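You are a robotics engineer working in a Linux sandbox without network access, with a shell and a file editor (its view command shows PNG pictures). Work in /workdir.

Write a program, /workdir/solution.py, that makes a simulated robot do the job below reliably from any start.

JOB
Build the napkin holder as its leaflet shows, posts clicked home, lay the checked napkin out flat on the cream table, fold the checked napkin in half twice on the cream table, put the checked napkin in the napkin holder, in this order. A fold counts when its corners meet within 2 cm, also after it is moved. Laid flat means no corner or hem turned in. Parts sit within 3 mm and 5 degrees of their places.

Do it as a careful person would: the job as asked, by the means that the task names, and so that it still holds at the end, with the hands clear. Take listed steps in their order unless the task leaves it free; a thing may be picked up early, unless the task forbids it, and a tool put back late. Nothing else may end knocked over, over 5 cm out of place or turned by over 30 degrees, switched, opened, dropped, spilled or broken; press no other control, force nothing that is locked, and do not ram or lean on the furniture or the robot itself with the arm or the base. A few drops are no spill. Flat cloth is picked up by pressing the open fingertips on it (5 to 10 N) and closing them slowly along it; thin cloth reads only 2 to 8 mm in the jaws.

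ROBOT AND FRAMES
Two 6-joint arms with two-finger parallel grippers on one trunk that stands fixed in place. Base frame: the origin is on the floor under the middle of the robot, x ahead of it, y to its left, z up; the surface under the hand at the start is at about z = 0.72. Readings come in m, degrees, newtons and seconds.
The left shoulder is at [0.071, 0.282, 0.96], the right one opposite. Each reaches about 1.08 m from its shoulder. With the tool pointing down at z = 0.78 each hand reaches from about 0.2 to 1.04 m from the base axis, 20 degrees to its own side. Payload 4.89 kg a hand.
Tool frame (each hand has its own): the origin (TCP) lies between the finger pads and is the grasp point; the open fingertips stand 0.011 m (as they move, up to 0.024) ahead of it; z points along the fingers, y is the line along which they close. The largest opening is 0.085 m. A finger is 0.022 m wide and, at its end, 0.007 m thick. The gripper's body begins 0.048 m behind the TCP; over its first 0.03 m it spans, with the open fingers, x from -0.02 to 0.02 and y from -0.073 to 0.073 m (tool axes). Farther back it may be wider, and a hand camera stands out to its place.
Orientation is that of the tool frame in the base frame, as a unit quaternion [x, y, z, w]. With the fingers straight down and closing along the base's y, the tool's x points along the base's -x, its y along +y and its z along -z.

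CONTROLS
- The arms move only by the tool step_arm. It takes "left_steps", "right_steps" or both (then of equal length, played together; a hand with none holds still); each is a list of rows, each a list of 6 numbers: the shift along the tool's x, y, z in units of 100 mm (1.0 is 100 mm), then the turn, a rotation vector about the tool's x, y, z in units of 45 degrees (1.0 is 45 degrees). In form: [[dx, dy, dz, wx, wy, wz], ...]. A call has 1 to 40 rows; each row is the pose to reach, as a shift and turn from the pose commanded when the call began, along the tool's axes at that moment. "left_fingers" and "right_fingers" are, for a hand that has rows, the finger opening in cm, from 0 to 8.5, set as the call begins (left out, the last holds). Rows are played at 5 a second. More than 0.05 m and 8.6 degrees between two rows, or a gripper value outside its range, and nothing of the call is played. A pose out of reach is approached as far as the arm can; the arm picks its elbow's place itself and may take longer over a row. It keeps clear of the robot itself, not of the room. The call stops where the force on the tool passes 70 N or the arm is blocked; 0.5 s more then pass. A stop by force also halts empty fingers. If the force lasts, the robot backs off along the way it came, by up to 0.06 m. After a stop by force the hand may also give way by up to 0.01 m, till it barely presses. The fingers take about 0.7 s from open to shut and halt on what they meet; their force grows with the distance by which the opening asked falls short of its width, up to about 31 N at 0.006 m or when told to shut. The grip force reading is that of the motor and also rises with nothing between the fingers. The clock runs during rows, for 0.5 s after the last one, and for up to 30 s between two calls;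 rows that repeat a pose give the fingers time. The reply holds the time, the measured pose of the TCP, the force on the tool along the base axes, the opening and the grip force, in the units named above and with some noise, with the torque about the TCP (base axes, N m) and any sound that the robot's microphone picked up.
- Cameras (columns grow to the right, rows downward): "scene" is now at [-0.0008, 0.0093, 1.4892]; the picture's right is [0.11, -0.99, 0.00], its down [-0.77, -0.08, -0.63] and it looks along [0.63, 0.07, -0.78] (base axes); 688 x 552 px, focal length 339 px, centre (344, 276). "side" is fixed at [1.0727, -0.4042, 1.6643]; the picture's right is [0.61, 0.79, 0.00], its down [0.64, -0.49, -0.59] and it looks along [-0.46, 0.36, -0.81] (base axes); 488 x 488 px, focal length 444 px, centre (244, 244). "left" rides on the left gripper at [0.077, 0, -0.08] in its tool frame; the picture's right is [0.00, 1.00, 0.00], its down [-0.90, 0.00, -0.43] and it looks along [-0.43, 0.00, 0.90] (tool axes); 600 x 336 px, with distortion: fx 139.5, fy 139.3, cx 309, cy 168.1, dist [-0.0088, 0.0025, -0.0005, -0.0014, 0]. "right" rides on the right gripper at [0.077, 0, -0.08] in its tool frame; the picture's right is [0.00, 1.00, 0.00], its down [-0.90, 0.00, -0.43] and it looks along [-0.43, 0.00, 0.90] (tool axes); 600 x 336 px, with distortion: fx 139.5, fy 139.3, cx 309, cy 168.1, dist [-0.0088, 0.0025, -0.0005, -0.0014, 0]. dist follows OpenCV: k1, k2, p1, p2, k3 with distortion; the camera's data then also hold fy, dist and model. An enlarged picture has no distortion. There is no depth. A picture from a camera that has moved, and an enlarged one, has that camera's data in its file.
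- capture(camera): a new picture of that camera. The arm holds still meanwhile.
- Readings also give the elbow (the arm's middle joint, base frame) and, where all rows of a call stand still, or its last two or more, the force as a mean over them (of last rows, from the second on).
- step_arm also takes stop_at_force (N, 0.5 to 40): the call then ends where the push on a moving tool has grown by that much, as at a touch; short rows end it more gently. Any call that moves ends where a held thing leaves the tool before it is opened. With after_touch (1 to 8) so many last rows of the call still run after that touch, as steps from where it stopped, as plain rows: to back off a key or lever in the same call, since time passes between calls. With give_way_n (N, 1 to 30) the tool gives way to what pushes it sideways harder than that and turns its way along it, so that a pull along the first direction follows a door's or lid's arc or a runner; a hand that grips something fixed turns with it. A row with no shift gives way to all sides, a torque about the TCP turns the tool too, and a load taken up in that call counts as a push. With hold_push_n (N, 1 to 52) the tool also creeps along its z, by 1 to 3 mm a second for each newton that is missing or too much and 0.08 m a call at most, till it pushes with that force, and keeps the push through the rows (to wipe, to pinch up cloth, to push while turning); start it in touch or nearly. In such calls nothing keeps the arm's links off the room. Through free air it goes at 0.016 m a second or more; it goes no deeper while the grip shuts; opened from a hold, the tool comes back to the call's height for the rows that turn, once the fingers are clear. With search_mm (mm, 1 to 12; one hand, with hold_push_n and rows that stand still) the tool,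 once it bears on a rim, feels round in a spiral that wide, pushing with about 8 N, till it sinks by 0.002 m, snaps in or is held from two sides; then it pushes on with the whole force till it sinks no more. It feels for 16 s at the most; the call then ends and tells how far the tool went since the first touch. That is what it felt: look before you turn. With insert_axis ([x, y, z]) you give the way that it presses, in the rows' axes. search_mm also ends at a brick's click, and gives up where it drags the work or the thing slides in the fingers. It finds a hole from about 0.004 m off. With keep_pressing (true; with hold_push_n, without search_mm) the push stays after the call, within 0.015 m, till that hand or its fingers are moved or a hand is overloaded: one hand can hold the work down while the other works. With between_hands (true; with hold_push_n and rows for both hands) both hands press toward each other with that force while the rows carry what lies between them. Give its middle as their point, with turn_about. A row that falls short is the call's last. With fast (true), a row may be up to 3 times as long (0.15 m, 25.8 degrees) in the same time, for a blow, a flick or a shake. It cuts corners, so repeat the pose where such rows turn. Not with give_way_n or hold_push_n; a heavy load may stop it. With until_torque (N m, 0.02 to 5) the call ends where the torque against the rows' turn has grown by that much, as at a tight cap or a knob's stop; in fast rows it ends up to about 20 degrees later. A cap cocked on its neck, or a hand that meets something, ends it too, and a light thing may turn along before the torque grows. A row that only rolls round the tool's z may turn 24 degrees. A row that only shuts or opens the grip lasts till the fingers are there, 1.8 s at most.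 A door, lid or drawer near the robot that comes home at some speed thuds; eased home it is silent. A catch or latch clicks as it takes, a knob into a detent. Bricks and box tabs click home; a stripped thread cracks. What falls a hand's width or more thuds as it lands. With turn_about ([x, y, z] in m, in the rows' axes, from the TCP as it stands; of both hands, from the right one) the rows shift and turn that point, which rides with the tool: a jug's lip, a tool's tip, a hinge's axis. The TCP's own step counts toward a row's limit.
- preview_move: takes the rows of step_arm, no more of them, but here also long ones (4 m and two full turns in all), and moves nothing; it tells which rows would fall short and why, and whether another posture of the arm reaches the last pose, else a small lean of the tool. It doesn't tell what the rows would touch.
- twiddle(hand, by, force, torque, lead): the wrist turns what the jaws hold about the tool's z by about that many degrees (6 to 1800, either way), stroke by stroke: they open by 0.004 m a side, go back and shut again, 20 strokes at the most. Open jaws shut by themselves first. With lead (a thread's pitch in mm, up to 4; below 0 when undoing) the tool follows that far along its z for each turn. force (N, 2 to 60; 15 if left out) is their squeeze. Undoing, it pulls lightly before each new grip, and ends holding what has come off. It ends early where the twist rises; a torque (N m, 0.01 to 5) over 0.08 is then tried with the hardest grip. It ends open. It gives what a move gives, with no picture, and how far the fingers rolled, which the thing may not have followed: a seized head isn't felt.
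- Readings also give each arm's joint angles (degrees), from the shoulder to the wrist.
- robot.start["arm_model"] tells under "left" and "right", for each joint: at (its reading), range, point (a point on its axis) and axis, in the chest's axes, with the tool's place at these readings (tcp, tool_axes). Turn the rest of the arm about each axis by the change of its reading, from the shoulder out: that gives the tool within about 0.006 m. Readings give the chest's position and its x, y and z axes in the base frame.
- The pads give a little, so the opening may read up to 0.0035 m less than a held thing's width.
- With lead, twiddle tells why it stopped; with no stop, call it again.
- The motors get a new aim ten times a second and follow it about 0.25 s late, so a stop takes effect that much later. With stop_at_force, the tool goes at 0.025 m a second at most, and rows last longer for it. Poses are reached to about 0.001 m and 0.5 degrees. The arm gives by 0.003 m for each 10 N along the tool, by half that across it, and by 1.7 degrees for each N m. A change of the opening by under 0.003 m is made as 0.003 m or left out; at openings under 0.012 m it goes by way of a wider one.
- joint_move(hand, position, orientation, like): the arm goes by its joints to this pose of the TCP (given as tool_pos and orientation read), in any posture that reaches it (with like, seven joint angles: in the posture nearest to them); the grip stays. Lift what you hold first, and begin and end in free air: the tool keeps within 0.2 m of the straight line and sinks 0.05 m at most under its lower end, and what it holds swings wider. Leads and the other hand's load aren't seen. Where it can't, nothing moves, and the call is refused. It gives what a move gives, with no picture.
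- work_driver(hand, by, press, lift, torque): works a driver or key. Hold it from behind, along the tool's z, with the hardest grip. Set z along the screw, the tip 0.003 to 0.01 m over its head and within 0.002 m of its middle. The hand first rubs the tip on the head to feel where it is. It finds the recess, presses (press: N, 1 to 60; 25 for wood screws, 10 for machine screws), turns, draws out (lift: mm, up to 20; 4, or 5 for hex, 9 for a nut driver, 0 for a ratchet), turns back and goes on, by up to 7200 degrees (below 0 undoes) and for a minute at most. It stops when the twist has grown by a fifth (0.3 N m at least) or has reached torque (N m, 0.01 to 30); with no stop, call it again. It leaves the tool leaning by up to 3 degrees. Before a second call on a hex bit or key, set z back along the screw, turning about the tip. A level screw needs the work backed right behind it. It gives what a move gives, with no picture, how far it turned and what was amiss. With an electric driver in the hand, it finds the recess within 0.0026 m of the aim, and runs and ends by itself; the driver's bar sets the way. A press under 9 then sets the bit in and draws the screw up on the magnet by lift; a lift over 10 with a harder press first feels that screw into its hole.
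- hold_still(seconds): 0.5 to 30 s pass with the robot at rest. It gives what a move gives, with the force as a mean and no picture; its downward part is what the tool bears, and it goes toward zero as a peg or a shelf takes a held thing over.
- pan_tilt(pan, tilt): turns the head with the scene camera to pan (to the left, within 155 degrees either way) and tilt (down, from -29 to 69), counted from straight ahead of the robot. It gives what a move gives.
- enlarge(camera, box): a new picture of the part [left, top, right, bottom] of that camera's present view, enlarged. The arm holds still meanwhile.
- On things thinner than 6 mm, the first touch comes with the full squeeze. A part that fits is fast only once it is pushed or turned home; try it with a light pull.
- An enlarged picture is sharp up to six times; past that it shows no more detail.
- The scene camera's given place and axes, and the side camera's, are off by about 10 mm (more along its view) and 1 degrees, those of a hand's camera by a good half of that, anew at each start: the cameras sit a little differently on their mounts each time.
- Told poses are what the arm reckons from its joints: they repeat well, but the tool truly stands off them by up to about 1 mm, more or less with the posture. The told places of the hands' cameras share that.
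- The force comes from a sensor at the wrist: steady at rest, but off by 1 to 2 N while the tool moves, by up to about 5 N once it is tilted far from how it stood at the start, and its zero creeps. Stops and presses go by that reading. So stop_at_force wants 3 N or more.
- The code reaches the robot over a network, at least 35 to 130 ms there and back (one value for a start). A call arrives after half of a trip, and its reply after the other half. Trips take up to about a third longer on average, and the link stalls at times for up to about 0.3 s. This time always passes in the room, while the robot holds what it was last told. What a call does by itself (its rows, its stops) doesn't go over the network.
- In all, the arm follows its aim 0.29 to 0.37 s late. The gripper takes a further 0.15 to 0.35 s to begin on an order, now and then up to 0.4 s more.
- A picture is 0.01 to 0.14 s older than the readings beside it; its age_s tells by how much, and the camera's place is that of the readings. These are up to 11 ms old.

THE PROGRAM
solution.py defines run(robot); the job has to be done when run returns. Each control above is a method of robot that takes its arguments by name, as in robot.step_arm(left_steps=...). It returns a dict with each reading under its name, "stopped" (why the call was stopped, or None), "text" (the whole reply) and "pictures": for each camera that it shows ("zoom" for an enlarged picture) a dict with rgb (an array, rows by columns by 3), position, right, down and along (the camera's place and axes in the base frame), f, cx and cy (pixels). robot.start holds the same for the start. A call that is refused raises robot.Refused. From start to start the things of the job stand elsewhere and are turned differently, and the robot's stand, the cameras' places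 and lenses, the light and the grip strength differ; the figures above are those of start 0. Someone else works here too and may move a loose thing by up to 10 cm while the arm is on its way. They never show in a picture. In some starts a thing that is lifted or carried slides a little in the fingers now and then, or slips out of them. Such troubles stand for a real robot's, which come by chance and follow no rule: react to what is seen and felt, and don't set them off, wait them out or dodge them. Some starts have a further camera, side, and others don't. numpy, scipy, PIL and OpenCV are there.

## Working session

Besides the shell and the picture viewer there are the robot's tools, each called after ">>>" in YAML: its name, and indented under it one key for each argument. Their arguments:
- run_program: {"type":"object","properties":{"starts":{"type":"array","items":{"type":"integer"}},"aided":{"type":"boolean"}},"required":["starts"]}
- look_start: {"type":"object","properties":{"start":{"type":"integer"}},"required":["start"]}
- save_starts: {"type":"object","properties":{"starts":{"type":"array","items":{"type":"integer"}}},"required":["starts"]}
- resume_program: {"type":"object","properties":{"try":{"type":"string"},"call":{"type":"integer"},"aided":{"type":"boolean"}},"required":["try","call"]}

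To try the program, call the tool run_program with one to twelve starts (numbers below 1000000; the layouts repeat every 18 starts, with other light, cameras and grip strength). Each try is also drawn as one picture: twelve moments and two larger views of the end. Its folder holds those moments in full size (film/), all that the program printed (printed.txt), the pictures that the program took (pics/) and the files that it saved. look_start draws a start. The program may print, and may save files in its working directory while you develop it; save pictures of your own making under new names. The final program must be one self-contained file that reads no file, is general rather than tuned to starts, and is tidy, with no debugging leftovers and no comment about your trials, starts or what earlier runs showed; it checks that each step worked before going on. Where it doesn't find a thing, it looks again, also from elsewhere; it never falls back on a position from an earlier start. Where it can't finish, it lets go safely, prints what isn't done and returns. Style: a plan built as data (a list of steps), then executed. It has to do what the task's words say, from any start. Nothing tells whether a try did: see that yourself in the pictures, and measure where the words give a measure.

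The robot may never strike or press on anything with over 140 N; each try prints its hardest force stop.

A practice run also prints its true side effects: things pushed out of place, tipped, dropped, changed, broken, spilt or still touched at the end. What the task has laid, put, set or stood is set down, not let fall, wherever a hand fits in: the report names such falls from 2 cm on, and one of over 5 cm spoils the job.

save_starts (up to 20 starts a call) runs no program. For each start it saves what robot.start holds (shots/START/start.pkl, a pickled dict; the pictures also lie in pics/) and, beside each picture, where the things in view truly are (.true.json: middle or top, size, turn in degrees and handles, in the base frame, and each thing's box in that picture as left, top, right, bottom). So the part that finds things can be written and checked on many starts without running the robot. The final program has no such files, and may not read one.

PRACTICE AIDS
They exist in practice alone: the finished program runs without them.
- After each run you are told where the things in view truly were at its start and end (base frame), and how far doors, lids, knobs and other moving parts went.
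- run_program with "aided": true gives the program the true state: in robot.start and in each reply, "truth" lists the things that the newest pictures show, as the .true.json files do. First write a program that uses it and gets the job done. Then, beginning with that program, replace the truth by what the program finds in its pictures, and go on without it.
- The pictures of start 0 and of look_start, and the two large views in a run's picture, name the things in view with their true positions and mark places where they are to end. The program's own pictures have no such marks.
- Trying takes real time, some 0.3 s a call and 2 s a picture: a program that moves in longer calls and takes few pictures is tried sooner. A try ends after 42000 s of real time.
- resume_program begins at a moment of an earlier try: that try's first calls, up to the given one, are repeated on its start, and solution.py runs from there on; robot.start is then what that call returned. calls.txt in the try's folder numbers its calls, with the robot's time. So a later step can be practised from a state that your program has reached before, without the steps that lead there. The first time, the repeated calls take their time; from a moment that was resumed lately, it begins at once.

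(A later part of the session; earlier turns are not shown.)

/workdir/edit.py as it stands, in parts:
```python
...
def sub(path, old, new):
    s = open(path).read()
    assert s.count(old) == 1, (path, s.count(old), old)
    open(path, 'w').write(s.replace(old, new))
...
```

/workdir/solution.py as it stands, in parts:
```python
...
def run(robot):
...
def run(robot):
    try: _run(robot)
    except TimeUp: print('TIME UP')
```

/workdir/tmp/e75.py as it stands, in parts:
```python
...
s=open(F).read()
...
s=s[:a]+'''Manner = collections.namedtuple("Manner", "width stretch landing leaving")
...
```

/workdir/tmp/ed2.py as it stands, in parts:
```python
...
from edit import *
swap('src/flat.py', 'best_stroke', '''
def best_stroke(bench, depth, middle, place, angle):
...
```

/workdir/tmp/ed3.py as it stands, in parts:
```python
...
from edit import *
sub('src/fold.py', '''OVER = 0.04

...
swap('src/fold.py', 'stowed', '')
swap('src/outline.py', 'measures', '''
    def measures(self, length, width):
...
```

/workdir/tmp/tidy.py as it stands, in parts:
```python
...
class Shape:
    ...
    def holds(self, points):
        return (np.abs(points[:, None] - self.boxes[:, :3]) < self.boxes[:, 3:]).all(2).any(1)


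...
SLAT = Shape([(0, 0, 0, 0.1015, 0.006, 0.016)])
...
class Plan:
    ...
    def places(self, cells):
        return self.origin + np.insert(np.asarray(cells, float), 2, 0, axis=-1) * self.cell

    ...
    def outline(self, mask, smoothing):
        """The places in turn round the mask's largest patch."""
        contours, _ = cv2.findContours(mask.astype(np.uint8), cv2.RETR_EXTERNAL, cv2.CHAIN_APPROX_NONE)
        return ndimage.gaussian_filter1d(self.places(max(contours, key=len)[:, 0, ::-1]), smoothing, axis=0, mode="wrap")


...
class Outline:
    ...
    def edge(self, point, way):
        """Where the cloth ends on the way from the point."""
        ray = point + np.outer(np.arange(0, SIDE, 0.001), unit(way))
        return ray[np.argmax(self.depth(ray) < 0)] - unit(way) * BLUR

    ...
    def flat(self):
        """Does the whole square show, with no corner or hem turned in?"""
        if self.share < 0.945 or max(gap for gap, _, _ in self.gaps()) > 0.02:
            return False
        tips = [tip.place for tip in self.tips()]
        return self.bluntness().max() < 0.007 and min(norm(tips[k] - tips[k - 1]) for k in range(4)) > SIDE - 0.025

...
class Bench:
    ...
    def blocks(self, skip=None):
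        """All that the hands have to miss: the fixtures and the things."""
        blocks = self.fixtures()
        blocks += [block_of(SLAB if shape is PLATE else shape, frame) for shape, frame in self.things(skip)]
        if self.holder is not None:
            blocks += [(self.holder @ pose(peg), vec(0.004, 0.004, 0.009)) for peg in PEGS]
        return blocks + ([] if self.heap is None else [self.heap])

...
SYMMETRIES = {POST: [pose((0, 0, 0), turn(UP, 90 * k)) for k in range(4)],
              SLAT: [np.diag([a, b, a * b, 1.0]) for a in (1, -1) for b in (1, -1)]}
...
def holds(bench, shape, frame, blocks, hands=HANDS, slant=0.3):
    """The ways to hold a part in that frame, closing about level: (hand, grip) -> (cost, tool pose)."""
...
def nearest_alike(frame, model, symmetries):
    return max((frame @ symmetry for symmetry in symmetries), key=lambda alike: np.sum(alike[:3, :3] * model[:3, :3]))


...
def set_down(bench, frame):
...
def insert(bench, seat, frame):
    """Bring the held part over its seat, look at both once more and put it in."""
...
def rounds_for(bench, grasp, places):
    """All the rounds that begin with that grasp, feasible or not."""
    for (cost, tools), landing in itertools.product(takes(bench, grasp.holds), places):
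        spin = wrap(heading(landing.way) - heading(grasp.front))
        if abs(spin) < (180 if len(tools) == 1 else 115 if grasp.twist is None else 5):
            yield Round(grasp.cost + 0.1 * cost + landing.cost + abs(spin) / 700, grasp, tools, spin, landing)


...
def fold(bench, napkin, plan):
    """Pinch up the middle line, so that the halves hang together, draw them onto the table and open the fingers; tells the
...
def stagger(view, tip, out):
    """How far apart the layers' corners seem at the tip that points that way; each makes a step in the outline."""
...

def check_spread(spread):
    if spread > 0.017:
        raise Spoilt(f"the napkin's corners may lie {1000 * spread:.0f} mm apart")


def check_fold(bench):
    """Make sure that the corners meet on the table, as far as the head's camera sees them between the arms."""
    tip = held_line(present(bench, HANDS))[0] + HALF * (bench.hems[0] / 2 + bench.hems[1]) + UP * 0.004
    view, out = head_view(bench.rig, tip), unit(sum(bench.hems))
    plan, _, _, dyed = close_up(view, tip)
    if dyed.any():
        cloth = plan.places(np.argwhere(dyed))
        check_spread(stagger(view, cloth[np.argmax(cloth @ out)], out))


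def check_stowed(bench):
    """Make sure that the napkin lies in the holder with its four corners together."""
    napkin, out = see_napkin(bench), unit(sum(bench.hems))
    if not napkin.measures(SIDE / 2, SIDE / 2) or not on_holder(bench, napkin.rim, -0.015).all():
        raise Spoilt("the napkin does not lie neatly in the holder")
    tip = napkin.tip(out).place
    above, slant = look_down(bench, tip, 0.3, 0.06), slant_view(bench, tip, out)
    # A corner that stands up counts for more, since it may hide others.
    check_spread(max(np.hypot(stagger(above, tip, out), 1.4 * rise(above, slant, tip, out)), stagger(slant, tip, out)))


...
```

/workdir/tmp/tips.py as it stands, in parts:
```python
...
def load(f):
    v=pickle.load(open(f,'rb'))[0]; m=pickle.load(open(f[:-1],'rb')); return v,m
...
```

```bash
cd /workdir; for l in 748 1460 1510 1543 2255; do sed -n $((l-4)),$((l+3))p tmp/tidy.py; echo ...; done
```

```text
        for k, corner in enumerate(self.corners):
            lines = [(UP, 0)]
            for along in (unit(self.corners[k - 1] - corner), unit(self.corners[k - 3] - corner)):
                out = np.cross(UP, along) * np.sign(np.cross(UP, along) @ (corner - self.middle))
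                slope, offset = np.polyfit(steps, [(self.edge(corner + along * step - out * 0.06, out) - corner) @ out for step in steps], 1)
                lines.append((out - along * slope, offset))
            meetings.append(corner + np.linalg.solve(*zip(*lines)))
        return -self.depth(meetings)
...
def shoves(bench, part):
    """The pushes, shortest first, that leave the part where a hand can take it, as (hand, tool pose, shift)."""
    shape, blocks = part.shape, bench.blocks(skip=part)
    room, edge = free_space(bench, shape, part.frame, blocks)
    for distance, angle in itertools.product((0.03, 0.06, 0.09, 0.12, 0.15), (0, 180, 8, -8, 172, -172) if shape is SLAT else range(0, 360, 20)):
        way = direction(heading(part.frame[:3, 0]) + angle)
        track = np.array([free_space(bench, shape, shifted(part.frame, way * s), blocks) for s in np.arange(0.015, distance + 0.01, 0.015)])
        if ((track.min(0) > (min(room, 0) - 0.003, min(edge, 0.02) - 0.01)).all()
...
        for height, place in sorted(itertools.product((0.08, 0.15), places), key=lambda spot: 2 * spot[0] + norm(spot[1][:2] - (0.55, 0))):
            frame = pose(place + UP * height, turn(AHEAD, 45 * SIDES[giver]))
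            if not end or free_space(bench, SLAT, frame, blocks)[0] < 0.03:
                continue
            gives, takes = ([(cost + known[key][0], key, tool) for key, (cost, tool) in holds(bench, SLAT, frame, blocks, [hand], 0.75).items()
                             if key in known] for hand, known in ((giver, start), (taker, end)))
            for (_, key, given), (_, (_, grip), taken) in sorted(itertools.product(gives, takes), key=lambda pair: pair[0][0] + pair[1][0]):
                waiting = taken @ pose(-UP * 0.13)
...
    rig.move(free, rig.tool(free) @ pose(-UP * 0.13), speed=0.12)
    bench.park(free)
    if not passed:
        raise Trouble("the other hand did not get hold of the slat")
    set_down(bench, nearest_alike(rest, holds(bench, SLAT, rest, bench.blocks(), [taker])[taker, grip][1] @ bench.load.frame, SYMMETRIES[SLAT]))


def urgency(bench, part):
...
    for grasp in grasps_on(bench, napkin):
        limit = np.inf if best is None else best.cost
        if grasp.cost > limit:
            break
        for plan in sorted((plan for plan in rounds_for(bench, grasp, places[grasp.shape]) if plan.cost < limit), key=lambda plan: plan.cost):
            tools = dragged(plan.tools, grasp.holds)
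            if feasible(bench, plan, tools, itertools.chain(*course(bench, plan, tools, 0.01)), blocks):
                best = plan
...
```

```bash
cd /workdir; cat > tmp/ed.py <<'EOF'
import sys; sys.path.insert(0,'/workdir')
from edit import sub, swap
sub('src/outline.py','''                slope, offset = np.polyfit(steps, [(self.edge(corner + along * step - out * 0.06, out) - corner) @ out for step in steps], 1)
''','''                hem = np.array([self.edge(corner + along * step - out * 0.06, out) for step in steps])
                slope, offset = np.polyfit(steps, (hem - corner) @ out, 1)
''')
sub('src/build.py','''    for distance, angle in itertools.product((0.03, 0.06, 0.09, 0.12, 0.15), (0, 180, 8, -8, 172, -172) if shape is SLAT else range(0, 360, 20)):
''','''    angles = (0, 180, 8, -8, 172, -172) if shape is SLAT else range(0, 360, 20)
    for distance, angle in itertools.product((0.03, 0.06, 0.09, 0.12, 0.15), angles):
''')
sub('src/build.py','''            gives, takes = ([(cost + known[key][0], key, tool) for key, (cost, tool) in holds(bench, SLAT, frame, blocks, [hand], 0.75).items()
                             if key in known] for hand, known in ((giver, start), (taker, end)))
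''','''            gives, takes = ([(cost + known[key][0], key, tool)
                             for key, (cost, tool) in holds(bench, SLAT, frame, blocks, [hand], 0.75).items() if key in known]
                            for hand, known in ((giver, start), (taker, end)))
''')
sub('src/build.py','''    set_down(bench, nearest_alike(rest, holds(bench, SLAT, rest, bench.blocks(), [taker])[taker, grip][1] @ bench.load.frame, SYMMETRIES[SLAT]))
''','''    _, tool = holds(bench, SLAT, rest, bench.blocks(), [taker])[taker, grip]
    set_down(bench, nearest_alike(rest, tool @ bench.load.frame, SYMMETRIES[SLAT]))
''')
sub('src/flat.py','''        for plan in sorted((plan for plan in rounds_for(bench, grasp, places[grasp.shape]) if plan.cost < limit), key=lambda plan: plan.cost):
''','''        plans = [plan for plan in rounds_for(bench, grasp, places[grasp.shape]) if plan.cost < limit]
        for plan in sorted(plans, key=lambda plan: plan.cost):
''')
sub('src/fold.py','''def check_spread(spread):
    if spread > 0.017:''','''def check_spread(spread, most):
    if spread > most:''')
sub('src/fold.py','cloth[np.argmax(cloth @ out)], out))','cloth[np.argmax(cloth @ out)], out), 0.014)')
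sub('src/fold.py','stagger(slant, tip, out)))','stagger(slant, tip, out)), 0.017)')
EOF
python3 tmp/ed.py; ./strip.py tmp/tidy.py; sed -n 25,520p src/build.py
```

```text
undefined set()
unused top []
unused attrs set()
2855 lines; long []
    """Work out how the hand's camera really sits, from several views of the plate."""
    eye, views, middle = bench.eyes[hand], [], bench.holder[:3, 3]
    out, eye.white = heading(middle - bench.rig.arms[hand].root), None
    for yaw, distance in ((80, 0.36), (0, 0.42), (-80, 0.36), (0, 0.27)):
        if bench.viewpoint(hand, middle, distance, out + yaw) is not None:
            views.append(bench.view(hand, area(middle, 0.17, 0.02), distance, out + yaw))
    if len(views) < 3:
        raise Trouble(f"the {hand} camera can't get near the base")

    def fit(guess):
        values, share = fit_edges(views, PLATE, lambda v: (slid(guess, v[6:]), jolted(np.eye(4), v)),
                                  [0.005] * 3 + [0.7] * 3 + [0.01, 0.01, 2],
                                  (0.02, 0.016, 0.012, 0.008, 0.005, 0.003, 0.002, 0.001, 0.001))
        note('calib', hand, len(views), values * 1000, share)
        return jolted(np.eye(4), values), slid(guess, values[6:]), share

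    trim, holder, share = best_around(fit, bench.holder, 0.018)
    if share < 0.65:
        raise Trouble(f"the {hand} camera's views of the base disagree")
    eye.trim, bench.holder = trim, holder


def get_bearings(bench):
    rig = bench.rig
    rig.follow({hand: [shifted(rig.tool(hand), UP * max(0, 1.1 - rig.place(hand)[2]))] for hand in HANDS})
    locate_plate(bench)
    bench.back = bench.holder[0, 3] + SLAB.half[0] + 0.02
    for hand in HANDS:
        calibrate(bench, hand)
    bench.view("right", area(bench.holder[:3, 3] + vec(-0.08, 0.05, 0), 0.01), 0.55)
    view = bench.eyes["right"].look()
    bench.table = find_table(view, bench.holder)
    plan = Plan(bench.holder[:3, 3], 0.7, 0.005, TABLE + 0.02)
    heap = plan.places(np.argwhere(ndimage.binary_opening(plan.draw(view, colour_maps(view)["napkin"]) > 0.5)))
    heap = heap[inside(bench.table, heap) > 0]
    if len(heap):
        bench.napkin = at_height((heap.min(0) + heap.max(0)) / 2, TABLE)
        bench.heap = block(bench.napkin, np.ptp(heap, axis=0) / 2 + (0, 0, 0.07))
    note('table', bench.table, 'heap', bench.heap and (bench.heap[0][:3, 3], bench.heap[1]))
    take_stock(bench)


def track_holder(bench, views, span=0.006, held=()):
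    """Fit the holder anew in views that show enough of it; tells whether it is about where it was thought to be."""
    whole, others = holder_shape(frozenset(bench.fitted)), [(part.shape, part.frame) for part in bench.loose] + list(held)

    def fit(guess):
        values, share = fit_edges(views, whole, lambda v: (shifted(slid(guess, v), UP * v[3]), None),
                                  (0.005, 0.005, 1.5, 0.0005), np.geomspace(span, 0.001, 5), others)
        return slid(guess, values), share

    holder, share = best_around(fit, bench.holder, span)
    note('holder', (holder - bench.holder)[:2, 3] * 1000, round(heading(holder[:3, 0]), 1), round(share, 2))
    dbg(views[-1], 'holder', (whole, holder), *held)
    if share > 0.5:
        bench.holder = holder
    return share > 0.5


def holder_box(bench):
    return apply(bench.holder, SLAB.corners + SIGNS * (0.02, 0.02, 0.025) + UP * 0.025)


def check_holder(bench, hand=None):
    """Look at the holder from above, and search for it if it has been moved."""
    for _ in range(2):
        view = bench.view(hand or bench.nearer_hand(bench.holder[:3, 3]), holder_box(bench), 0.36)
        if track_holder(bench, [view], 0.02):
            return view
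        locate_plate(bench)
    raise Trouble("the holder does not show clearly")


@functools.cache
def holder_shape(seats):
    boxes = list(PLATE.boxes)
    for seat in seats:
        frame, shape = SEATS[seat], POST if seat[0] == "post" else SLAT
        boxes += list(np.c_[apply(frame, shape.boxes[:, :3]), shape.boxes[:, 3:] @ np.abs(frame[:3, :3]).T])
    return Shape(boxes)


def take_stock(bench):
    """Find the holder and all loose parts anew, from as many places as it takes."""
    bench.loose = []
    check_holder(bench, "right")
    missing = {shape: 4 - list(bench.fitted.values()).count(shape) for shape in (POST, SLAT)}
    looks = [((-0.04, -0.11), 0.5), ((-0.04, -0.3), 0.36), ((-0.1, 0.1), 0.36), ((-0.14, -0.15), 0.3), ((0, 0), 0.3),
             ((0.1, -0.3), 0.3), ((-0.1, -0.5), 0.36), ((-0.05, 0.35), 0.36)]
    for k, (offset, distance) in enumerate(looks):
        middle = bench.holder[:3, 3] + vec(*offset, 0)
        hand = "right" if bench.viewpoint("right", middle, distance) is not None else "left"
        view = bench.view(hand, middle + SIGNS * (0.46 * distance, 0.7 * distance, 0), distance)
        for shape in (SLAT, POST):
            if missing[shape]:
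                for frame, share in find_parts(view, shape, bench.supports(middle, 0.8 * distance, 0.004), missing[shape], bench.things()):
                    if share > 0.55 or k >= 4:
                        bench.loose.append(Part(shape, frame))
                        missing[shape] -= 1
        dbg(view, 'stock', *bench.things())
        if not any(missing.values()):
            break
    bench.back = max([bench.back] + [apply(part.frame, part.shape.corners)[:, 0].max() + 0.02 for part in bench.loose])
    note('stock', k, [(p.place.round(3).tolist()) for p in bench.loose])


# ---------------------------------------------------------------- handling the parts

def gap_between(first, second):
    """Distance and angle between two frames."""
    return norm((first - second)[:3, 3]), np.degrees(Rotation.from_matrix(first[:3, :3].T @ second[:3, :3]).magnitude())


def sight_part(bench, view, part):
    """The part's frame in a close view, if it is about where it was."""
    shape, others = part.shape, bench.things(skip=part)
    found = find_parts(view, shape, bench.supports(part.place, 0.03, 0.002), 1, others)
    found += [fit_flat([view], shape, guess, others=others) for guess in (part.frame, part.frame @ END_FOR_END)]
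    frame, share = max(found, key=lambda fit: fit[1])
    note('sight', [round(f[1], 2) for f in found])
    dbg(view, 'pick', (shape, frame))
    if share < 0.55:
        raise Trouble("the part is no longer where it was")
    return frame


def close_on(bench, hand, grip, tool):
    """Lower the open fingers to that pose and shut them."""
    rig = bench.rig
    rig.move(hand, shifted(tool, UP * 0.04), fingers=grip.width + PLAY, rest=3)
    if rig.move(hand, tool, speed=0.06, stop_at_force=8)["stopped"]:
        rig.nudge(hand, UP * 0.06)
        raise Trouble("the fingers met something on their way to the part")
    rig.stay(hand, fingers=0)
    if not gripping(rig, hand, grip):
        let_go(bench, hand, grip)
        raise Trouble("the fingers did not shut on the part")


def gripping(rig, hand, grip):
    return grip.width - 0.005 < rig.opening(hand) < grip.width + 0.003


def let_go(bench, hand, grip):
    bench.rig.stay(hand, 3, fingers=grip.width + PLAY)
    bench.load = None
    bench.rig.nudge(hand, UP * 0.06, speed=0.12)


def pick(bench, part, hand, grip, tool):
    """Look at the part once more and take it, unless it lies so differently that the grip has to be chosen anew."""
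    bench.take_over(hand)
    bench.travel(hand, backed(tool, part.shape), fingers=0.085)
    view = bench.eyes[hand].look(apply(part.frame, part.shape.corners + SIGNS * 0.018))
    expected = tool @ np.linalg.inv(grip.frame)
    part.frame = nearest_alike(sight_part(bench, view, part), expected, SYMMETRIES[part.shape])
    distance, angle = gap_between(part.frame, expected)
    note('pick', hand, round(distance * 1000, 1), round(angle, 1))
    if distance > 0.008 or angle > 8:
        return False
    close_on(bench, hand, grip, part.frame @ grip.frame)
    bench.load = Load(part, hand, grip, apply(np.linalg.inv(bench.rig.tool(hand)), part.place))
    bench.loose.remove(part)
    bench.rig.nudge(hand, UP * 0.048, speed=0.1)
    check_load(bench)
    return True


def check_load(bench):
    """Make sure that the part is still in the fingers, and measure how it sits there."""
    load, tool = bench.load, bench.rig.tool(bench.load.hand)
    if not gripping(bench.rig, load.hand, load.grip):
        raise Trouble("the part has slipped in or out of the fingers")
    view = bench.eyes[load.hand].look(apply(tool @ load.frame, load.shape.corners + SIGNS * 0.012))

    # A slat is seen along its length, which tells no more than its place across the fingers.
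    leeway = (0.003, 0.001, 0.003, 0.3, 2, 0.3) if load.shape is POST else (1e-5, 0.001, 1e-5, 0.01, 0.01, 0.3)

    def fit(x, z, angle):
        def placed(values):
            return (pose(load.frame[:3, 3] + (x, 0, z) + values[:3], rotation(np.radians(values[3:] + (0, angle, 0))))
                    @ pose((0, 0, 0), load.frame[:3, :3]))
        values, share = fit_edges([view], load.shape, lambda v: (tool @ placed(v), None), leeway,
                                  (0.003, 0.002, 0.001, 0.0006))
        return share, placed(values)

    share, frame = fit(0, 0, 0)
    if share < 0.65 and load.shape is POST:
        shifts = itertools.product((-0.006, 0, 0.006), (-0.003, 0.003, 0.009), (-16, -8, 0, 8, 16))
        share, frame = max([(share + 0.1, frame)] + [fit(*shift) for shift in shifts], key=lambda option: option[0])
    note('held', (frame - load.frame)[:3, 3] * 1000, np.degrees(Rotation.from_matrix(frame[:3, :3] @ load.frame[:3, :3].T).as_rotvec()), round(share, 2))
    dbg(view, 'held', (load.shape, tool @ frame))
    if share > 0.45:
        load.frame = frame
    return tool @ load.frame


def set_down(bench, frame):
    rig, load = bench.rig, bench.load
    bench.travel(load.hand, shifted(load.tool(frame), UP * 0.03), speed=0.14)
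    check_load(bench)
    rig.move(load.hand, shifted(load.tool(frame), UP * 0.01), speed=0.1)
    rig.move(load.hand, shifted(load.tool(frame), -UP * 0.012), speed=0.02, stop_at_force=4)
    let_go(bench, load.hand, load.grip)
    bench.loose.append(Part(load.shape, frame))


def enter_post(bench, seat, seated):
    """Lower the post onto its peg, feeling round for it if need be; tells whether it has sunk in."""
    rig, load, snaps = bench.rig, bench.load, bench.rig.snaps
    rig.move(load.hand, shifted(seated, UP * 0.013), speed=0.05)
    rig.move(load.hand, shifted(seated, -UP * 0.003), speed=0.02, stop_at_force=5)
    note('touch', (rig.tool(load.hand) - seated)[:3, 3] * 1000)
    if rig.place(load.hand)[2] > seated[2, 3] + 0.005:
        rig.stay(load.hand, 5, hold_push_n=12, search_mm=4, insert_axis=(-seated[2, :3]).tolist())
        note('search', (rig.tool(load.hand) - seated)[:3, 3] * 1000)
    rig.nudge(load.hand, -UP * 0.01, speed=0.015, stop_at_force=10)
    if rig.snaps > snaps:
        bench.clicked.add(seat)
    elif check_load(bench)[2, 3] > PLATE_TOP + POST.half[2] + 0.005:
        rig.nudge(load.hand, UP * 0.02, speed=0.06)
        return False
    return True


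def enter_slat(bench, seat, seated):
    """Dip one lower corner of the slat into its groove, slide it to the groove's back and side by feel,
    straighten it and lower it; tells whether it is to stay there."""
    rig, hand, frame = bench.rig, bench.load.hand, bench.holder @ SEATS[seat]
    along, across, corner = frame[:3, 0], frame[:3, 1], SLAT.half * (1, -1, -1)
    lever = apply(np.linalg.inv(seated) @ frame, corner)

    def swung(tool, axis, degrees, shift=0.0):
        pivot = apply(tool, lever)
        return pose(pivot + shift, turn(axis, degrees)) @ shifted(tool, -pivot)

    def feel(shift):
        rig.nudge(hand, shift, speed=0.008, stop_at_force=4)
        note('feel', bool(rig.state['stopped']), (apply(np.linalg.inv(frame) @ rig.tool(hand), lever) - corner) * 1000)

    ready = swung(swung(seated, along, 12), across, 1.5, UP * 0.04 + 0.0025 * (across - along))
    rig.move(hand, ready, speed=0.05, rest=1)
    rig.move(hand, shifted(ready, -UP * 0.007), speed=0.01, stop_at_force=4)
    feel(along * 0.006)
    rig.move(hand, swung(rig.tool(hand), across, -1.5, -along * 0.0003), speed=0.01)
    feel(-across * 0.007)
    tool = rig.tool(hand)
    rig.move(hand, *[swung(tool, along, -3 * k, (across * 0.0001 - UP * 0.001) * k) for k in range(1, 5)], speed=0.01)
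    note('upright', rig.force(hand))
    rig.nudge(hand, -UP * 0.04, speed=0.02, stop_at_force=6)
    note('down', (apply(np.linalg.inv(frame) @ rig.tool(hand), lever) - corner) * 1000)
    # A slat that resists being drawn out again is wedged in both grooves, and pressing its ends frees it.
    return rig.place(hand)[2] < seated[2, 3] + 0.006 or bool(rig.nudge(hand, UP * 0.05, stop_at_force=7)["stopped"])


def insert(bench, seat, frame):
    """Bring the held part over its seat, look at both once more and put it in."""
    rig, load, hand = bench.rig, bench.load, bench.load.hand
    relative = np.linalg.inv(bench.holder) @ frame
    entry, enter, tries = (0.017, enter_post, 3) if load.shape is POST else (0.05, enter_slat, 1)
    for _ in range(tries):
        bench.travel(hand, shifted(load.tool(bench.holder @ relative), UP * (entry + 0.06)), speed=0.14)
        held = [(load.shape, check_load(bench))]
        views = [bench.eyes[hand].look(holder_box(bench))]
        if not track_holder(bench, views, held=held):
            raise Trouble("the holder is no longer where it was")
        rig.move(hand, shifted(load.tool(bench.holder @ relative), UP * entry), speed=0.1, rest=1)
        held.append((load.shape, check_load(bench)))
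        views.append(bench.eyes[hand].look(apply(bench.holder @ SEATS[seat], load.shape.corners + SIGNS * 0.03 - UP * 0.02)))
        track_holder(bench, views, 0.002, held)
        if enter(bench, seat, load.tool(bench.holder @ relative)):
            bench.fitted[seat] = load.shape
            return let_go(bench, hand, load.grip)
    raise Trouble("the part does not go in")


def press(bench, top, forces, enough):
    """Press on a place with shut fingertips, force by force, till it clicks or is low enough; tells its height."""
    rig, blocks = bench.rig, bench.blocks()
    for tilt, hand in itertools.product((0, 15, 30, 45), sorted(HANDS, key=lambda h: norm(rig.place(h) - top))):
        axes = facing(heading(top - rig.arms[hand].root), tilt)
        tool = pose(top + UP * 0.011 * np.sin(np.radians(tilt)) - axes[:, 2] * TIP, axes)
        if bench.room(hand, shifted(tool, UP * 0.02), 0, blocks) > 0 and rig.arms[hand].margin(shifted(tool, UP * 0.06)) > 8:
            break
    else:
        raise Trouble("no hand reaches the part")
    bench.take_over(hand)
    bench.travel(hand, shifted(tool, UP * 0.035), fingers=0)
    snaps = rig.snaps
    for force in forces:
        rig.move(hand, shifted(tool, -UP * 0.004 * (1 + force / 3)), speed=0.02 if force == 5 else 0.01, stop_at_force=force)
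        height = rig.place(hand)[2] - tool[2, 3]
        note('press', round(height * 1000, 1))
        if rig.snaps > snaps or height < enough:
            break
    rig.nudge(hand, UP * 0.04, speed=0.12)
    return height


def press_home(bench, seat):
    """Press a post till it clicks, or a slat at both ends; the fingertips' height tells whether it is home."""
    if seat in bench.clicked:
        return
    shape, snaps = bench.fitted[seat], bench.rig.snaps
    spots = apply(bench.holder @ SEATS[seat], [(x, 0, shape.half[2]) for x in ((0,) if shape is POST else (0.075, -0.075))])
    if shape is POST:
        heights = [press(bench, spots[0], (5, 25, 35), -0.005)]
    else:
        heights = [press(bench, spot, (5,), 0) for spot in spots]
        for _ in range(4):
            if max(heights) > 0.001:
                high = int(np.argmax(heights))
                heights[high] = press(bench, spots[high], (5, 15, 25), max(0.001, min(heights) - 0.004))
    if min(heights) < -0.005:
        del bench.fitted[seat]
        raise Trouble("the part is not in its seat")
    if shape is POST and bench.rig.snaps > snaps:
        bench.clicked.add(seat)
    elif max(heights) > (0.0007 if shape is POST else 0.002):
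        raise Trouble("the part does not go home")


def pull_holder(bench, seat, shift):
    """Slide the holder by the middle of one of its slats."""
    check_holder(bench)
    frame = bench.holder @ SEATS[seat]
    blocks = bench.fixtures()
    cost, hand, grip, tool, _ = best_leg(*[{key: hold for key, hold in holds(bench, SLAT, place, blocks).items() if key[1].centred}
                                           for place in (frame, shifted(frame, shift))])
    if cost == np.inf:
        raise Trouble("no hand reaches the holder's side")
    bench.take_over(hand)
    bench.travel(hand, shifted(tool, UP * 0.06), fingers=grip.width + PLAY)
    close_on(bench, hand, grip, tool)
    start = bench.rig.place(hand)
    bench.rig.nudge(hand, shift, speed=0.06)
    bench.holder = shifted(bench.holder, at_height(bench.rig.place(hand) - start, 0))
    let_go(bench, hand, grip)
    check_holder(bench)
    press_home(bench, seat)


def free_space(bench, shape, frame, blocks):
    """How far a part in that frame stays from the blocks and from the table's edge."""
    points = apply(frame, shape.hull)
    return room_around(np.insert(points, 3, 0, axis=1), blocks[1:]), inside(bench.table, points).min()


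def shoves(bench, part):
    """The pushes, shortest first, that leave the part where a hand can take it, as (hand, tool pose, shift)."""
    shape, blocks = part.shape, bench.blocks(skip=part)
    room, edge = free_space(bench, shape, part.frame, blocks)
    angles = (0, 180, 8, -8, 172, -172) if shape is SLAT else range(0, 360, 20)
    for distance, angle in itertools.product((0.03, 0.06, 0.09, 0.12, 0.15), angles):
        way = direction(heading(part.frame[:3, 0]) + angle)
        track = np.array([free_space(bench, shape, shifted(part.frame, way * s), blocks) for s in np.arange(0.015, distance + 0.01, 0.015)])
        if ((track.min(0) > (min(room, 0) - 0.003, min(edge, 0.02) - 0.01)).all()
                and len(holds(bench, shape, shifted(part.frame, way * distance), blocks)) > 3):
            rear = part.frame[:3, :3] @ (shape.half * np.sign(-way @ part.frame[:3, :3]) * ((1, 0, 0) if shape is SLAT else 1))
            behind = at_height(part.place + (rear if shape is SLAT else way * (rear @ way)) - way * 0.022, TABLE + 0.005)
            for hand, side, tilt in itertools.product(HANDS[::-1], (90, -90, 0, 180), (0, 20, -20)):
                tool = touching(behind, facing(heading(way) + side, tilt))
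                if all(bench.room(hand, shifted(tool, shift), 0, blocks) > -0.003
                       for shift in [UP * 0.08, *np.outer(np.arange(0, distance + 0.03, 0.015), way)]):
                    yield hand, tool, way * distance


def shove(bench, parts):
    """Push one of the parts, which lie too close to other things for a grip, into the open."""
    for part in parts:
        for hand, tool, shift in shoves(bench, part):
            note('shove', hand, part.place, shift)
            bench.take_over(hand)
            bench.travel(hand, shifted(tool, UP * 0.08), fingers=0)
            if not bench.rig.move(hand, tool, speed=0.025, stop_at_force=6)["stopped"]:
                bench.rig.nudge(hand, shift + unit(shift) * 0.015, speed=0.025, stop_at_force=8)
                bench.rig.nudge(hand, -unit(shift) * 0.01)
            bench.rig.nudge(hand, UP * 0.08, speed=0.12)
            return take_stock(bench)
    raise Trouble("no part is in sight that a hand could bring there")


def edge_rests(bench, blocks):
    """Free frames near the holder in which a slat could stand on its edge, the nearest first."""
    holder = bench.holder[:3, 3]
    places = sorted(Plan(holder + LEFT * 0.2, 0.56, 0.03).grid().reshape(-1, 3), key=lambda place: norm(place - holder))
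    frames = (resting(SLAT, turn(UP, yaw), place) for place in places if inside(bench.table, place) > 0.04 for yaw in (0, 90))
    return (frame for frame in frames if min(free_space(bench, SLAT, frame, blocks)) > 0.035)


def hand_overs(bench, part):
    """The ways to take a slat that lies flat by its edges, roll it half way and pass it to the other hand, which takes it
    by its faces, as (the giver's hand and grip, its pick pose and meeting pose, the taker's grip and pose, a rest)."""
    blocks = bench.blocks(skip=part)
    start = holds(bench, SLAT, part.frame, blocks)
    places = [place for place in Plan(vec(0.6, 0, 0), 0.31, 0.1).grid().reshape(-1, 3) if inside(bench.table, place) > 0.12]
    for giver in dict.fromkeys(hand for hand, _ in sorted(start, key=lambda key: start[key][0])):
        taker = other(giver)
        stops = ((frame, holds(bench, SLAT, frame, blocks, [taker])) for frame in edge_rests(bench, blocks))
        rest, end = next(((frame, end) for frame, end in stops if len(end) > 9), (None, {}))
        for height, place in sorted(itertools.product((0.08, 0.15), places), key=lambda spot: 2 * spot[0] + norm(spot[1][:2] - (0.55, 0))):
            frame = pose(place + UP * height, turn(AHEAD, 45 * SIDES[giver]))
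            if not end or free_space(bench, SLAT, frame, blocks)[0] < 0.03:
                continue
            gives, takes = ([(cost + known[key][0], key, tool)
                             for key, (cost, tool) in holds(bench, SLAT, frame, blocks, [hand], 0.75).items() if key in known]
                            for hand, known in ((giver, start), (taker, end)))
            for (_, key, given), (_, (_, grip), taken) in sorted(itertools.product(gives, takes), key=lambda pair: pair[0][0] + pair[1][0]):
                waiting = taken @ pose(-UP * 0.13)
                if (bench.room(taker, waiting, 0.05, blocks) > 0 and bench.room(giver, given @ pose(-UP * 0.13), 0.05, blocks) > 0
                        and min(apart(bench, {giver: given, taker: tool}) for tool in (taken, waiting)) > 0.012):
                    yield key, start[key][1], given, grip, taken, rest


def stand_up(bench, parts):
    """Set one of the slats that have fallen flat on its edge again."""
    rig = bench.rig
    plan = next(((part, *way) for part in parts for way in hand_overs(bench, part)), None)
    if plan is None:
        return shove(bench, parts)
    part, (giver, flat_grip), here, given, grip, taken, rest = plan
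    taker = other(giver)
    note('hand over', giver, part.place, given[:3, 3], taken[:3, 3], rest[:3, 3])
    if not pick(bench, part, giver, flat_grip, here):
        return
    bench.travel(giver, given, speed=0.14)
    place = check_load(bench)[:3, 3]
    bench.travel(taker, taken @ pose(-UP * 0.13), fingers=0.05)
    if not rig.move(taker, taken, speed=0.025, stop_at_force=6)["stopped"]:
        rig.stay(taker, 3, fingers=0)
    passed = gripping(rig, taker, grip)
    if passed:
        bench.load = Load(Part(SLAT, rest), taker, grip, apply(np.linalg.inv(rig.tool(taker)), place))
    free = other(bench.load.hand)
    rig.stay(free, 3, fingers=0.05)
    rig.move(free, rig.tool(free) @ pose(-UP * 0.13), speed=0.12)
    bench.park(free)
    if not passed:
        raise Trouble("the other hand did not get hold of the slat")
    _, tool = holds(bench, SLAT, rest, bench.blocks(), [taker])[taker, grip]
    set_down(bench, nearest_alike(rest, tool @ bench.load.frame, SYMMETRIES[SLAT]))


def urgency(bench, part):
    """How soon a slat should be used: close to the plate it gets walled in, in front of it it is in the way."""
    points = apply(np.linalg.inv(bench.holder) @ part.frame, np.linspace(-part.shape.half, part.shape.half, 9) * (1, 0, 0))
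    gap = np.abs(points[:, :2]).max(1).min() - SLAB.half[0]
    return (80 * max(0, 0.055 - gap) + 3 * (np.abs(points[:, 1]).min() < 0.15 and points[:, 0].min() < -0.1)) * (part.shape is SLAT)


def fit_part(bench, seat):
    """Carry a part to the seat, with new grips on the way if need be, and press it home."""
    shape = POST if seat[0] == "post" else SLAT
    check_holder(bench)
    for _ in range(12):
        if seat in bench.fitted:
            return press_home(bench, seat)
        fallen = [part for part in bench.loose if part.shape is shape is SLAT and abs(part.frame[2, 1]) > 0.7]
        if fallen:
            stand_up(bench, fallen)
            continue
        goal = bench.holder @ SEATS[seat]
        ease = min((cost for cost, _ in holds(bench, shape, goal, bench.blocks()).values()), default=np.inf)
        leeway = inside(bench.table, apply(bench.holder, SLAB.corners)).min() - 0.02
        if ease > 1.2 and NEAR_SLAT in bench.fitted and leeway > 0.03:
            pull_holder(bench, NEAR_SLAT, -bench.holder[:3, 0] * min(leeway, 0.15))
            continue
        options = [(route(bench, part, goal), part) for part in bench.loose if part.shape is shape]
        if min((option[0][0] for option in options), default=np.inf) == np.inf:
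            shove(bench, [part for _, part in options])
            continue
        (cost, (_, hand, grip, here, there), last), part = min(options, key=lambda option: option[0][0] - urgency(bench, option[1]))
        note('leg', seat, round(cost, 1), last, hand, [(round(np.degrees(np.arccos(-T[2, 2]))), round(swing_and_yaw(T[:3, :3])[1])) for T in (here, there)])
        if pick(bench, part, hand, grip, here):
            frame = there @ np.linalg.inv(grip.frame)
            insert(bench, seat, frame) if last else set_down(bench, frame)
    raise Trouble("the part does not get there")


def put_back(bench):
    """Free the hand: a part that it still holds goes back to where it was taken."""
    load = bench.load
    if load is not None and bench.rig.opening(load.hand) > 0.005:
        bench.travel(load.hand, shifted(load.tool(load.origin), UP * 0.04), speed=0.15)
        bench.rig.nudge(load.hand, -UP * 0.06, speed=0.02, stop_at_force=4)
        let_go(bench, load.hand, load.grip)
    bench.load = None


def sort_out_parts(bench):
    put_back(bench)
    take_stock(bench)
```

```bash
cd /workdir; ./strip.py; mkdir -p tmp/v092; cp src/{core,eye,fit,find,outline,bench,build,hands,room,flat,fold,main,dev,dev2}.py solution.py tmp/v092/; (N=3 python3 mock.py 4 > tmp/m1.txt 2>&1 & python3 - <<'EOF'
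import pickle, solution
class R:
    class Refused(Exception): pass
    start=pickle.load(open('/workdir/shots/0/start.pkl','rb'))
    def step_arm(s,**k): raise s.Refused('no')
solution.run(R())
EOF
wait); cat tmp/m1.txt; grep -n "dbg\|note(\|T0\|truth" solution.py
```

```text
undefined set()
unused top []
unused attrs set()
2855 lines; long []
0 s, find the base and its parts: no
0 s, find the base and its parts: no
0 s, find the base and its parts: no
0 s, letting go: no
Not done: find the base and its parts; click the far left post home; click the far right post home; click the near left post home; click the near right post home; slide the left slat in; slide the right slat in; slide the near slat in; slide the far slat in; find room for the napkin; slide the holder aside; lay the napkin out flat; fold the napkin in half; bring the holder near; fold the napkin in half again; check that its corners meet; put the napkin in the holder; check that its corners still meet; take the hands away
4 (0.59, -0.355) ok spot [0.64 0.05] holder [ 0.58 -0.26] t 391 cpu 37 0 [] 
      DEBUGFAIL dbg_tip AttributeError("'Robot' object has no attribute 'head'")
      table stagger 0.000
      plan (np.float64(0.0), 0, 0)
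```

>>> run_program:
  starts: [168,169,170,171,172,173,174,175,176,177,178,179]
  aided: false

```text
start 168: the program ran to its end; ended at 4487 s after 2024 calls; force stops 0; side effects: none; picture: runs/092_start168/film.png
truly, at the start (base frame, m): oak slat middle [0.463, -0.109, 0.736], turned -85.0 degrees; oak slat middle [0.417, -0.185, 0.736], turned -86.0 degrees; oak slat middle [0.662, -0.269, 0.736], turned 4.0 degrees; oak slat middle [0.663, -0.315, 0.736], turned 0.0 degrees; grooved post middle [0.491, -0.285, 0.735], turned -89.0 degrees; grooved post middle [0.452, -0.356, 0.735], turned 29.0 degrees; grooved post middle [0.592, -0.437, 0.735], turned -60.0 degrees; grooved post middle [0.675, -0.445, 0.735], turned -15.0 degrees; checked napkin middle [0.677, 0.296, 0.739], its own corners [[0.61, 0.307, 0.721], [0.7, 0.212, 0.721], [0.733, 0.374, 0.738], [0.628, 0.42, 0.721]], 23% lying open; cream table top [0.735, -0.42, 0.72], turned -90.0 degrees; napkin holder top [0.64, -0.105, 0.732], turned -90.0 degrees; napkin holder leaflet middle [0.904, -0.429, 0.853], turned -84.0 degrees; napkin holder middle [0.64, -0.105, 0.73], turned -90.0 degrees
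truly, at the end (base frame, m): oak slat middle [0.608, -0.153, 0.76], turned 2.0 degrees; oak slat middle [0.614, -0.374, 0.76], turned 2.0 degrees; oak slat middle [0.502, -0.266, 0.76], turned -88.0 degrees; oak slat middle [0.721, -0.26, 0.76], turned 92.0 degrees; grooved post middle [0.498, -0.157, 0.756], turned 2.0 degrees; grooved post middle [0.504, -0.377, 0.756], turned -88.0 degrees; grooved post middle [0.724, -0.37, 0.756], turned 90.0 degrees; grooved post middle [0.718, -0.15, 0.756], turned -88.0 degrees; checked napkin middle [0.611, -0.268, 0.735], its own corners [[0.532, -0.347, 0.733], [0.539, -0.352, 0.733], [0.535, -0.344, 0.736], [0.53, -0.339, 0.733]], 26% lying open; cream table top [0.735, -0.42, 0.72], turned -90.0 degrees; napkin holder top [0.611, -0.263, 0.732], turned -88.0 degrees; brass hinge middle [0.522, 0.79, 0.769], turned -90.0 degrees; brass hinge middle [0.522, 0.71, 0.769], turned -90.0 degrees; fittings block middle [0.55, 0.75, 0.74], turned -90.0 degrees; locking peg middle [0.578, 0.79, 0.751], turned -90.0 degrees; locking peg middle [0.578, 0.71, 0.751], turned -90.0 degrees
truly, parts that move: left front window handle turns from 0 (shut) to 90 (open) degrees: 0 at the start, 0 to 0 on the way, 0 at the end
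47 s, find the base and its parts: done
81 s, click the far left post home: done
122 s, click the far right post home: done
162 s, click the near left post home: done
198 s, click the near right post home: done
242 s, slide the left slat in: done
286 s, slide the right slat in: done
331 s, slide the near slat in: done
376 s, slide the far slat in: done
392 s, find room for the napkin: done
435 s, slide the holder aside: done
848 s, spreading the napkin: the cloth has slipped from the fingers
1530 s, lay the napkin out flat: done
1610 s, fold the napkin in half: done
1646 s, bring the holder near: done
1694 s, fold the napkin in half again: done
1695 s, check that its corners meet: done
1722 s, put the napkin in the holder: done
1734 s, check that its corners still meet: the napkin's corners may lie 26 mm apart
1774 s, slide the holder aside: done
2291 s, lay the napkin out flat: done
2371 s, fold the napkin in half: done
2408 s, bring the holder near: done
2468 s, fold the napkin in half again: done
2469 s, check that its corners meet: done
2496 s, put the napkin in the holder: done
2507 s, check that its corners still meet: the napkin's corners may lie 28 mm apart
2545 s, slide the holder aside: done
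3698 s, lay the napkin out flat: done
3778 s, fold the napkin in half: done
3814 s, bring the holder near: done
3859 s, fold the napkin in half again: done
3860 s, check that its corners meet: done
3885 s, put the napkin in the holder: done
3898 s, check that its corners still meet: the napkin's corners may lie 28 mm apart
3936 s, slide the holder aside: done
4270 s, lay the napkin out flat: done
4350 s, fold the napkin in half: done
4387 s, bring the holder near: done
4441 s, fold the napkin in half again: done
4442 s, check that its corners meet: done
4468 s, put the napkin in the holder: done
4481 s, check that its corners still meet: done
4487 s, take the hands away: done
Done.

start 169: the program ran to its end; ended at 6560 s after 2901 calls; force stops 1, the hardest at 70 N; side effects: none; picture: runs/092_start169/film.png
truly, at the start (base frame, m): oak slat middle [0.28, -0.111, 0.736], turned -94.0 degrees; oak slat middle [0.234, -0.118, 0.736], turned 96.0 degrees; oak slat middle [0.431, -0.274, 0.736], turned -1.0 degrees; oak slat middle [0.463, -0.315, 0.736], turned 0.0 degrees; grooved post middle [0.348, -0.465, 0.735], turned 113.0 degrees; grooved post middle [0.28, -0.339, 0.735], turned -110.0 degrees; grooved post middle [0.453, -0.394, 0.735], turned -45.0 degrees; grooved post middle [0.252, -0.271, 0.735], turned 173.0 degrees; checked napkin middle [0.447, 0.315, 0.741], its own corners [[0.399, 0.328, 0.722], [0.473, 0.229, 0.721], [0.462, 0.373, 0.746], [0.404, 0.431, 0.722]], 21% lying open; cream table top [0.535, -0.42, 0.72], turned -90.0 degrees; napkin holder top [0.44, -0.105, 0.732], turned -90.0 degrees; napkin holder leaflet middle [0.683, -0.355, 0.853], turned -91.0 degrees; napkin holder middle [0.44, -0.105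, 0.73], turned -90.0 degrees
truly, at the end (base frame, m): oak slat middle [0.409, -0.082, 0.76], turned -180.0 degrees; oak slat middle [0.3, -0.193, 0.76], turned -90.0 degrees; oak slat middle [0.409, -0.302, 0.76], turned 0.0 degrees; oak slat middle [0.519, -0.192, 0.76], turned 90.0 degrees; grooved post middle [0.52, -0.302, 0.756], turned 90.0 degrees; grooved post middle [0.299, -0.083, 0.756], turned 0.0 degrees; grooved post middle [0.519, -0.082, 0.756], turned 90.0 degrees; grooved post middle [0.3, -0.303, 0.756], turned 90.0 degrees; checked napkin middle [0.448, 0.113, 0.724], its own corners [[0.38, 0.029, 0.721], [0.377, 0.056, 0.72], [0.363, 0.036, 0.726], [0.383, 0.048, 0.741]], 26% lying open; cream table top [0.535, -0.42, 0.72], turned -90.0 degrees; napkin holder top [0.409, -0.192, 0.732], turned -90.0 degrees; shutter rail middle [0.475, 0.71, 0.816], turned -90.0 degrees; fittings block middle [0.35, 0.75, 0.74], turned -90.0 degrees; child t-shirt middle [0.457, -0.85, 0.742], its own corners (two of the hem, then the upper outer ends) [[0.407, -0.873, 0.723], [0.461, -0.844, 0.722], [0.489, -0.912, 0.721], [0.413, -0.735, 0.722]], the middle of its top edge [0.502, -0.815, 0.722], 22% lying open; rail block middle [0.475, 0.75, 0.733], turned -90.0 degrees
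truly, parts that move: left front window handle turns from 0 (shut) to 90 (open) degrees: 0 at the start, 0 to 0 on the way, 0 at the end
50 s, find the base and its parts: done
87 s, click the far left post home: done
117 s, click the far right post home: done
167 s, click the near left post home: done
222 s, click the near right post home: done
276 s, slide the left slat in: done
319 s, slide the right slat in: done
368 s, slide the near slat in: done
413 s, slide the far slat in: done
427 s, find room for the napkin: done
465 s, slide the holder aside: done
777 s, lay the napkin out flat: done
845 s, fold the napkin in half: done
882 s, bring the holder near: done
916 s, fold the napkin in half again: done
918 s, check that its corners meet: done
945 s, put the napkin in the holder: done
956 s, check that its corners still meet: the napkin's corners may lie 24 mm apart
994 s, slide the holder aside: done
2260 s, spreading the napkin: the fingers did not catch the cloth as they should
2424 s, spreading the napkin: the fingers did not catch the cloth as they should
2628 s, spreading the napkin: the fingers did not catch the cloth as they should
3835 s, lay the napkin out flat: the napkin does not come flat
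4614 s, lay the napkin out flat: done
4686 s, fold the napkin in half: done
4721 s, bring the holder near: done
4768 s, fold the napkin in half again: done
4769 s, check that its corners meet: done
4795 s, put the napkin in the holder: done
4806 s, check that its corners still meet: the napkin's corners may lie 21 mm apart
4844 s, slide the holder aside: done
5298 s, spreading the napkin: the cloth has slipped from the fingers
6386 s, lay the napkin out flat: done
6461 s, fold the napkin in half: done
6499 s, bring the holder near: done
6546 s, fold the napkin in half again: done
6547 s, check that its corners meet: the napkin's corners may lie 15 mm apart
Not done: slide the holder aside; lay the napkin out flat; fold the napkin in half; bring the holder near; fold the napkin in half again; check that its corners meet; put the napkin in the holder; check that its corners still meet; take the hands away

start 170: the program ran to its end; ended at 6020 s after 2642 calls; force stops 0; side effects: none; picture: runs/092_start170/film.png
truly, at the start (base frame, m): oak slat middle [0.535, -0.064, 0.736], turned -90.0 degrees; oak slat middle [0.493, -0.062, 0.736], turned -86.0 degrees; oak slat middle [0.672, -0.224, 0.736], turned 3.0 degrees; oak slat middle [0.727, -0.264, 0.736], turned -1.0 degrees; grooved post middle [0.52, -0.358, 0.735], turned 124.0 degrees; grooved post middle [0.81, -0.308, 0.735], turned -119.0 degrees; grooved post middle [0.513, -0.221, 0.735], turned 125.0 degrees; grooved post middle [0.595, -0.311, 0.735], turned 78.0 degrees; checked napkin middle [0.7, 0.368, 0.74], its own corners [[0.651, 0.406, 0.721], [0.686, 0.28, 0.721], [0.783, 0.413, 0.75], [0.718, 0.492, 0.721]], 21% lying open; cream table top [0.785, -0.37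, 0.72], turned -90.0 degrees; napkin holder top [0.69, -0.055, 0.732], turned -90.0 degrees; napkin holder middle [0.69, -0.055, 0.73], turned -90.0 degrees
truly, at the end (base frame, m): oak slat middle [0.578, -0.15, 0.76], turned 2.0 degrees; oak slat middle [0.584, -0.371, 0.76], turned 2.0 degrees; oak slat middle [0.471, -0.264, 0.76], turned -88.0 degrees; oak slat middle [0.69, -0.258, 0.76], turned 92.0 degrees; grooved post middle [0.688, -0.147, 0.756], turned -178.0 degrees; grooved post middle [0.474, -0.373, 0.756], turned 2.0 degrees; grooved post middle [0.694, -0.367, 0.756], turned 93.0 degrees; grooved post middle [0.468, -0.153, 0.756], turned -179.0 degrees; checked napkin middle [0.627, 0.042, 0.726], its own corners [[0.55, -0.038, 0.721], [0.563, -0.043, 0.721], [0.522, -0.011, 0.721], [0.564, -0.039, 0.721]], 26% lying open; cream table top [0.785, -0.37, 0.72], turned -90.0 degrees; napkin holder top [0.581, -0.26, 0.732], turned -88.0 degrees; brass hinge middle [0.572, 0.76, 0.769], turned -90.0 degrees; brass hinge middle [0.572, 0.84, 0.769], turned -90.0 degrees; locking peg middle [0.628, 0.76, 0.751], turned -90.0 degrees; fittings block middle [0.6, 0.8, 0.74], turned -90.0 degrees; locking peg middle [0.628, 0.84, 0.751], turned -90.0 degrees
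 the fingers did not catch the cloth as they should
1264 s, spreading the napkin: the fingers did not catch the cloth as they should
1299 s, spreading the napkin: the fingers did not catch the cloth as they should
1510 s, spreading the napkin: the fingers did not catch the cloth as they should
1554 s, spreading the napkin: the fingers did not catch the cloth as they should
1598 s, spreading the napkin: the fingers did not catch the cloth as they should
1700 s, spreading the napkin: the fingers did not catch the cloth as they should
2077 s, lay the napkin out flat: done
2155 s, fold the napkin in half: done
2224 s, bring the holder near: done
2270 s, fold the napkin in half again: done
2272 s, check that its corners meet: done
2299 s, put the napkin in the holder: done
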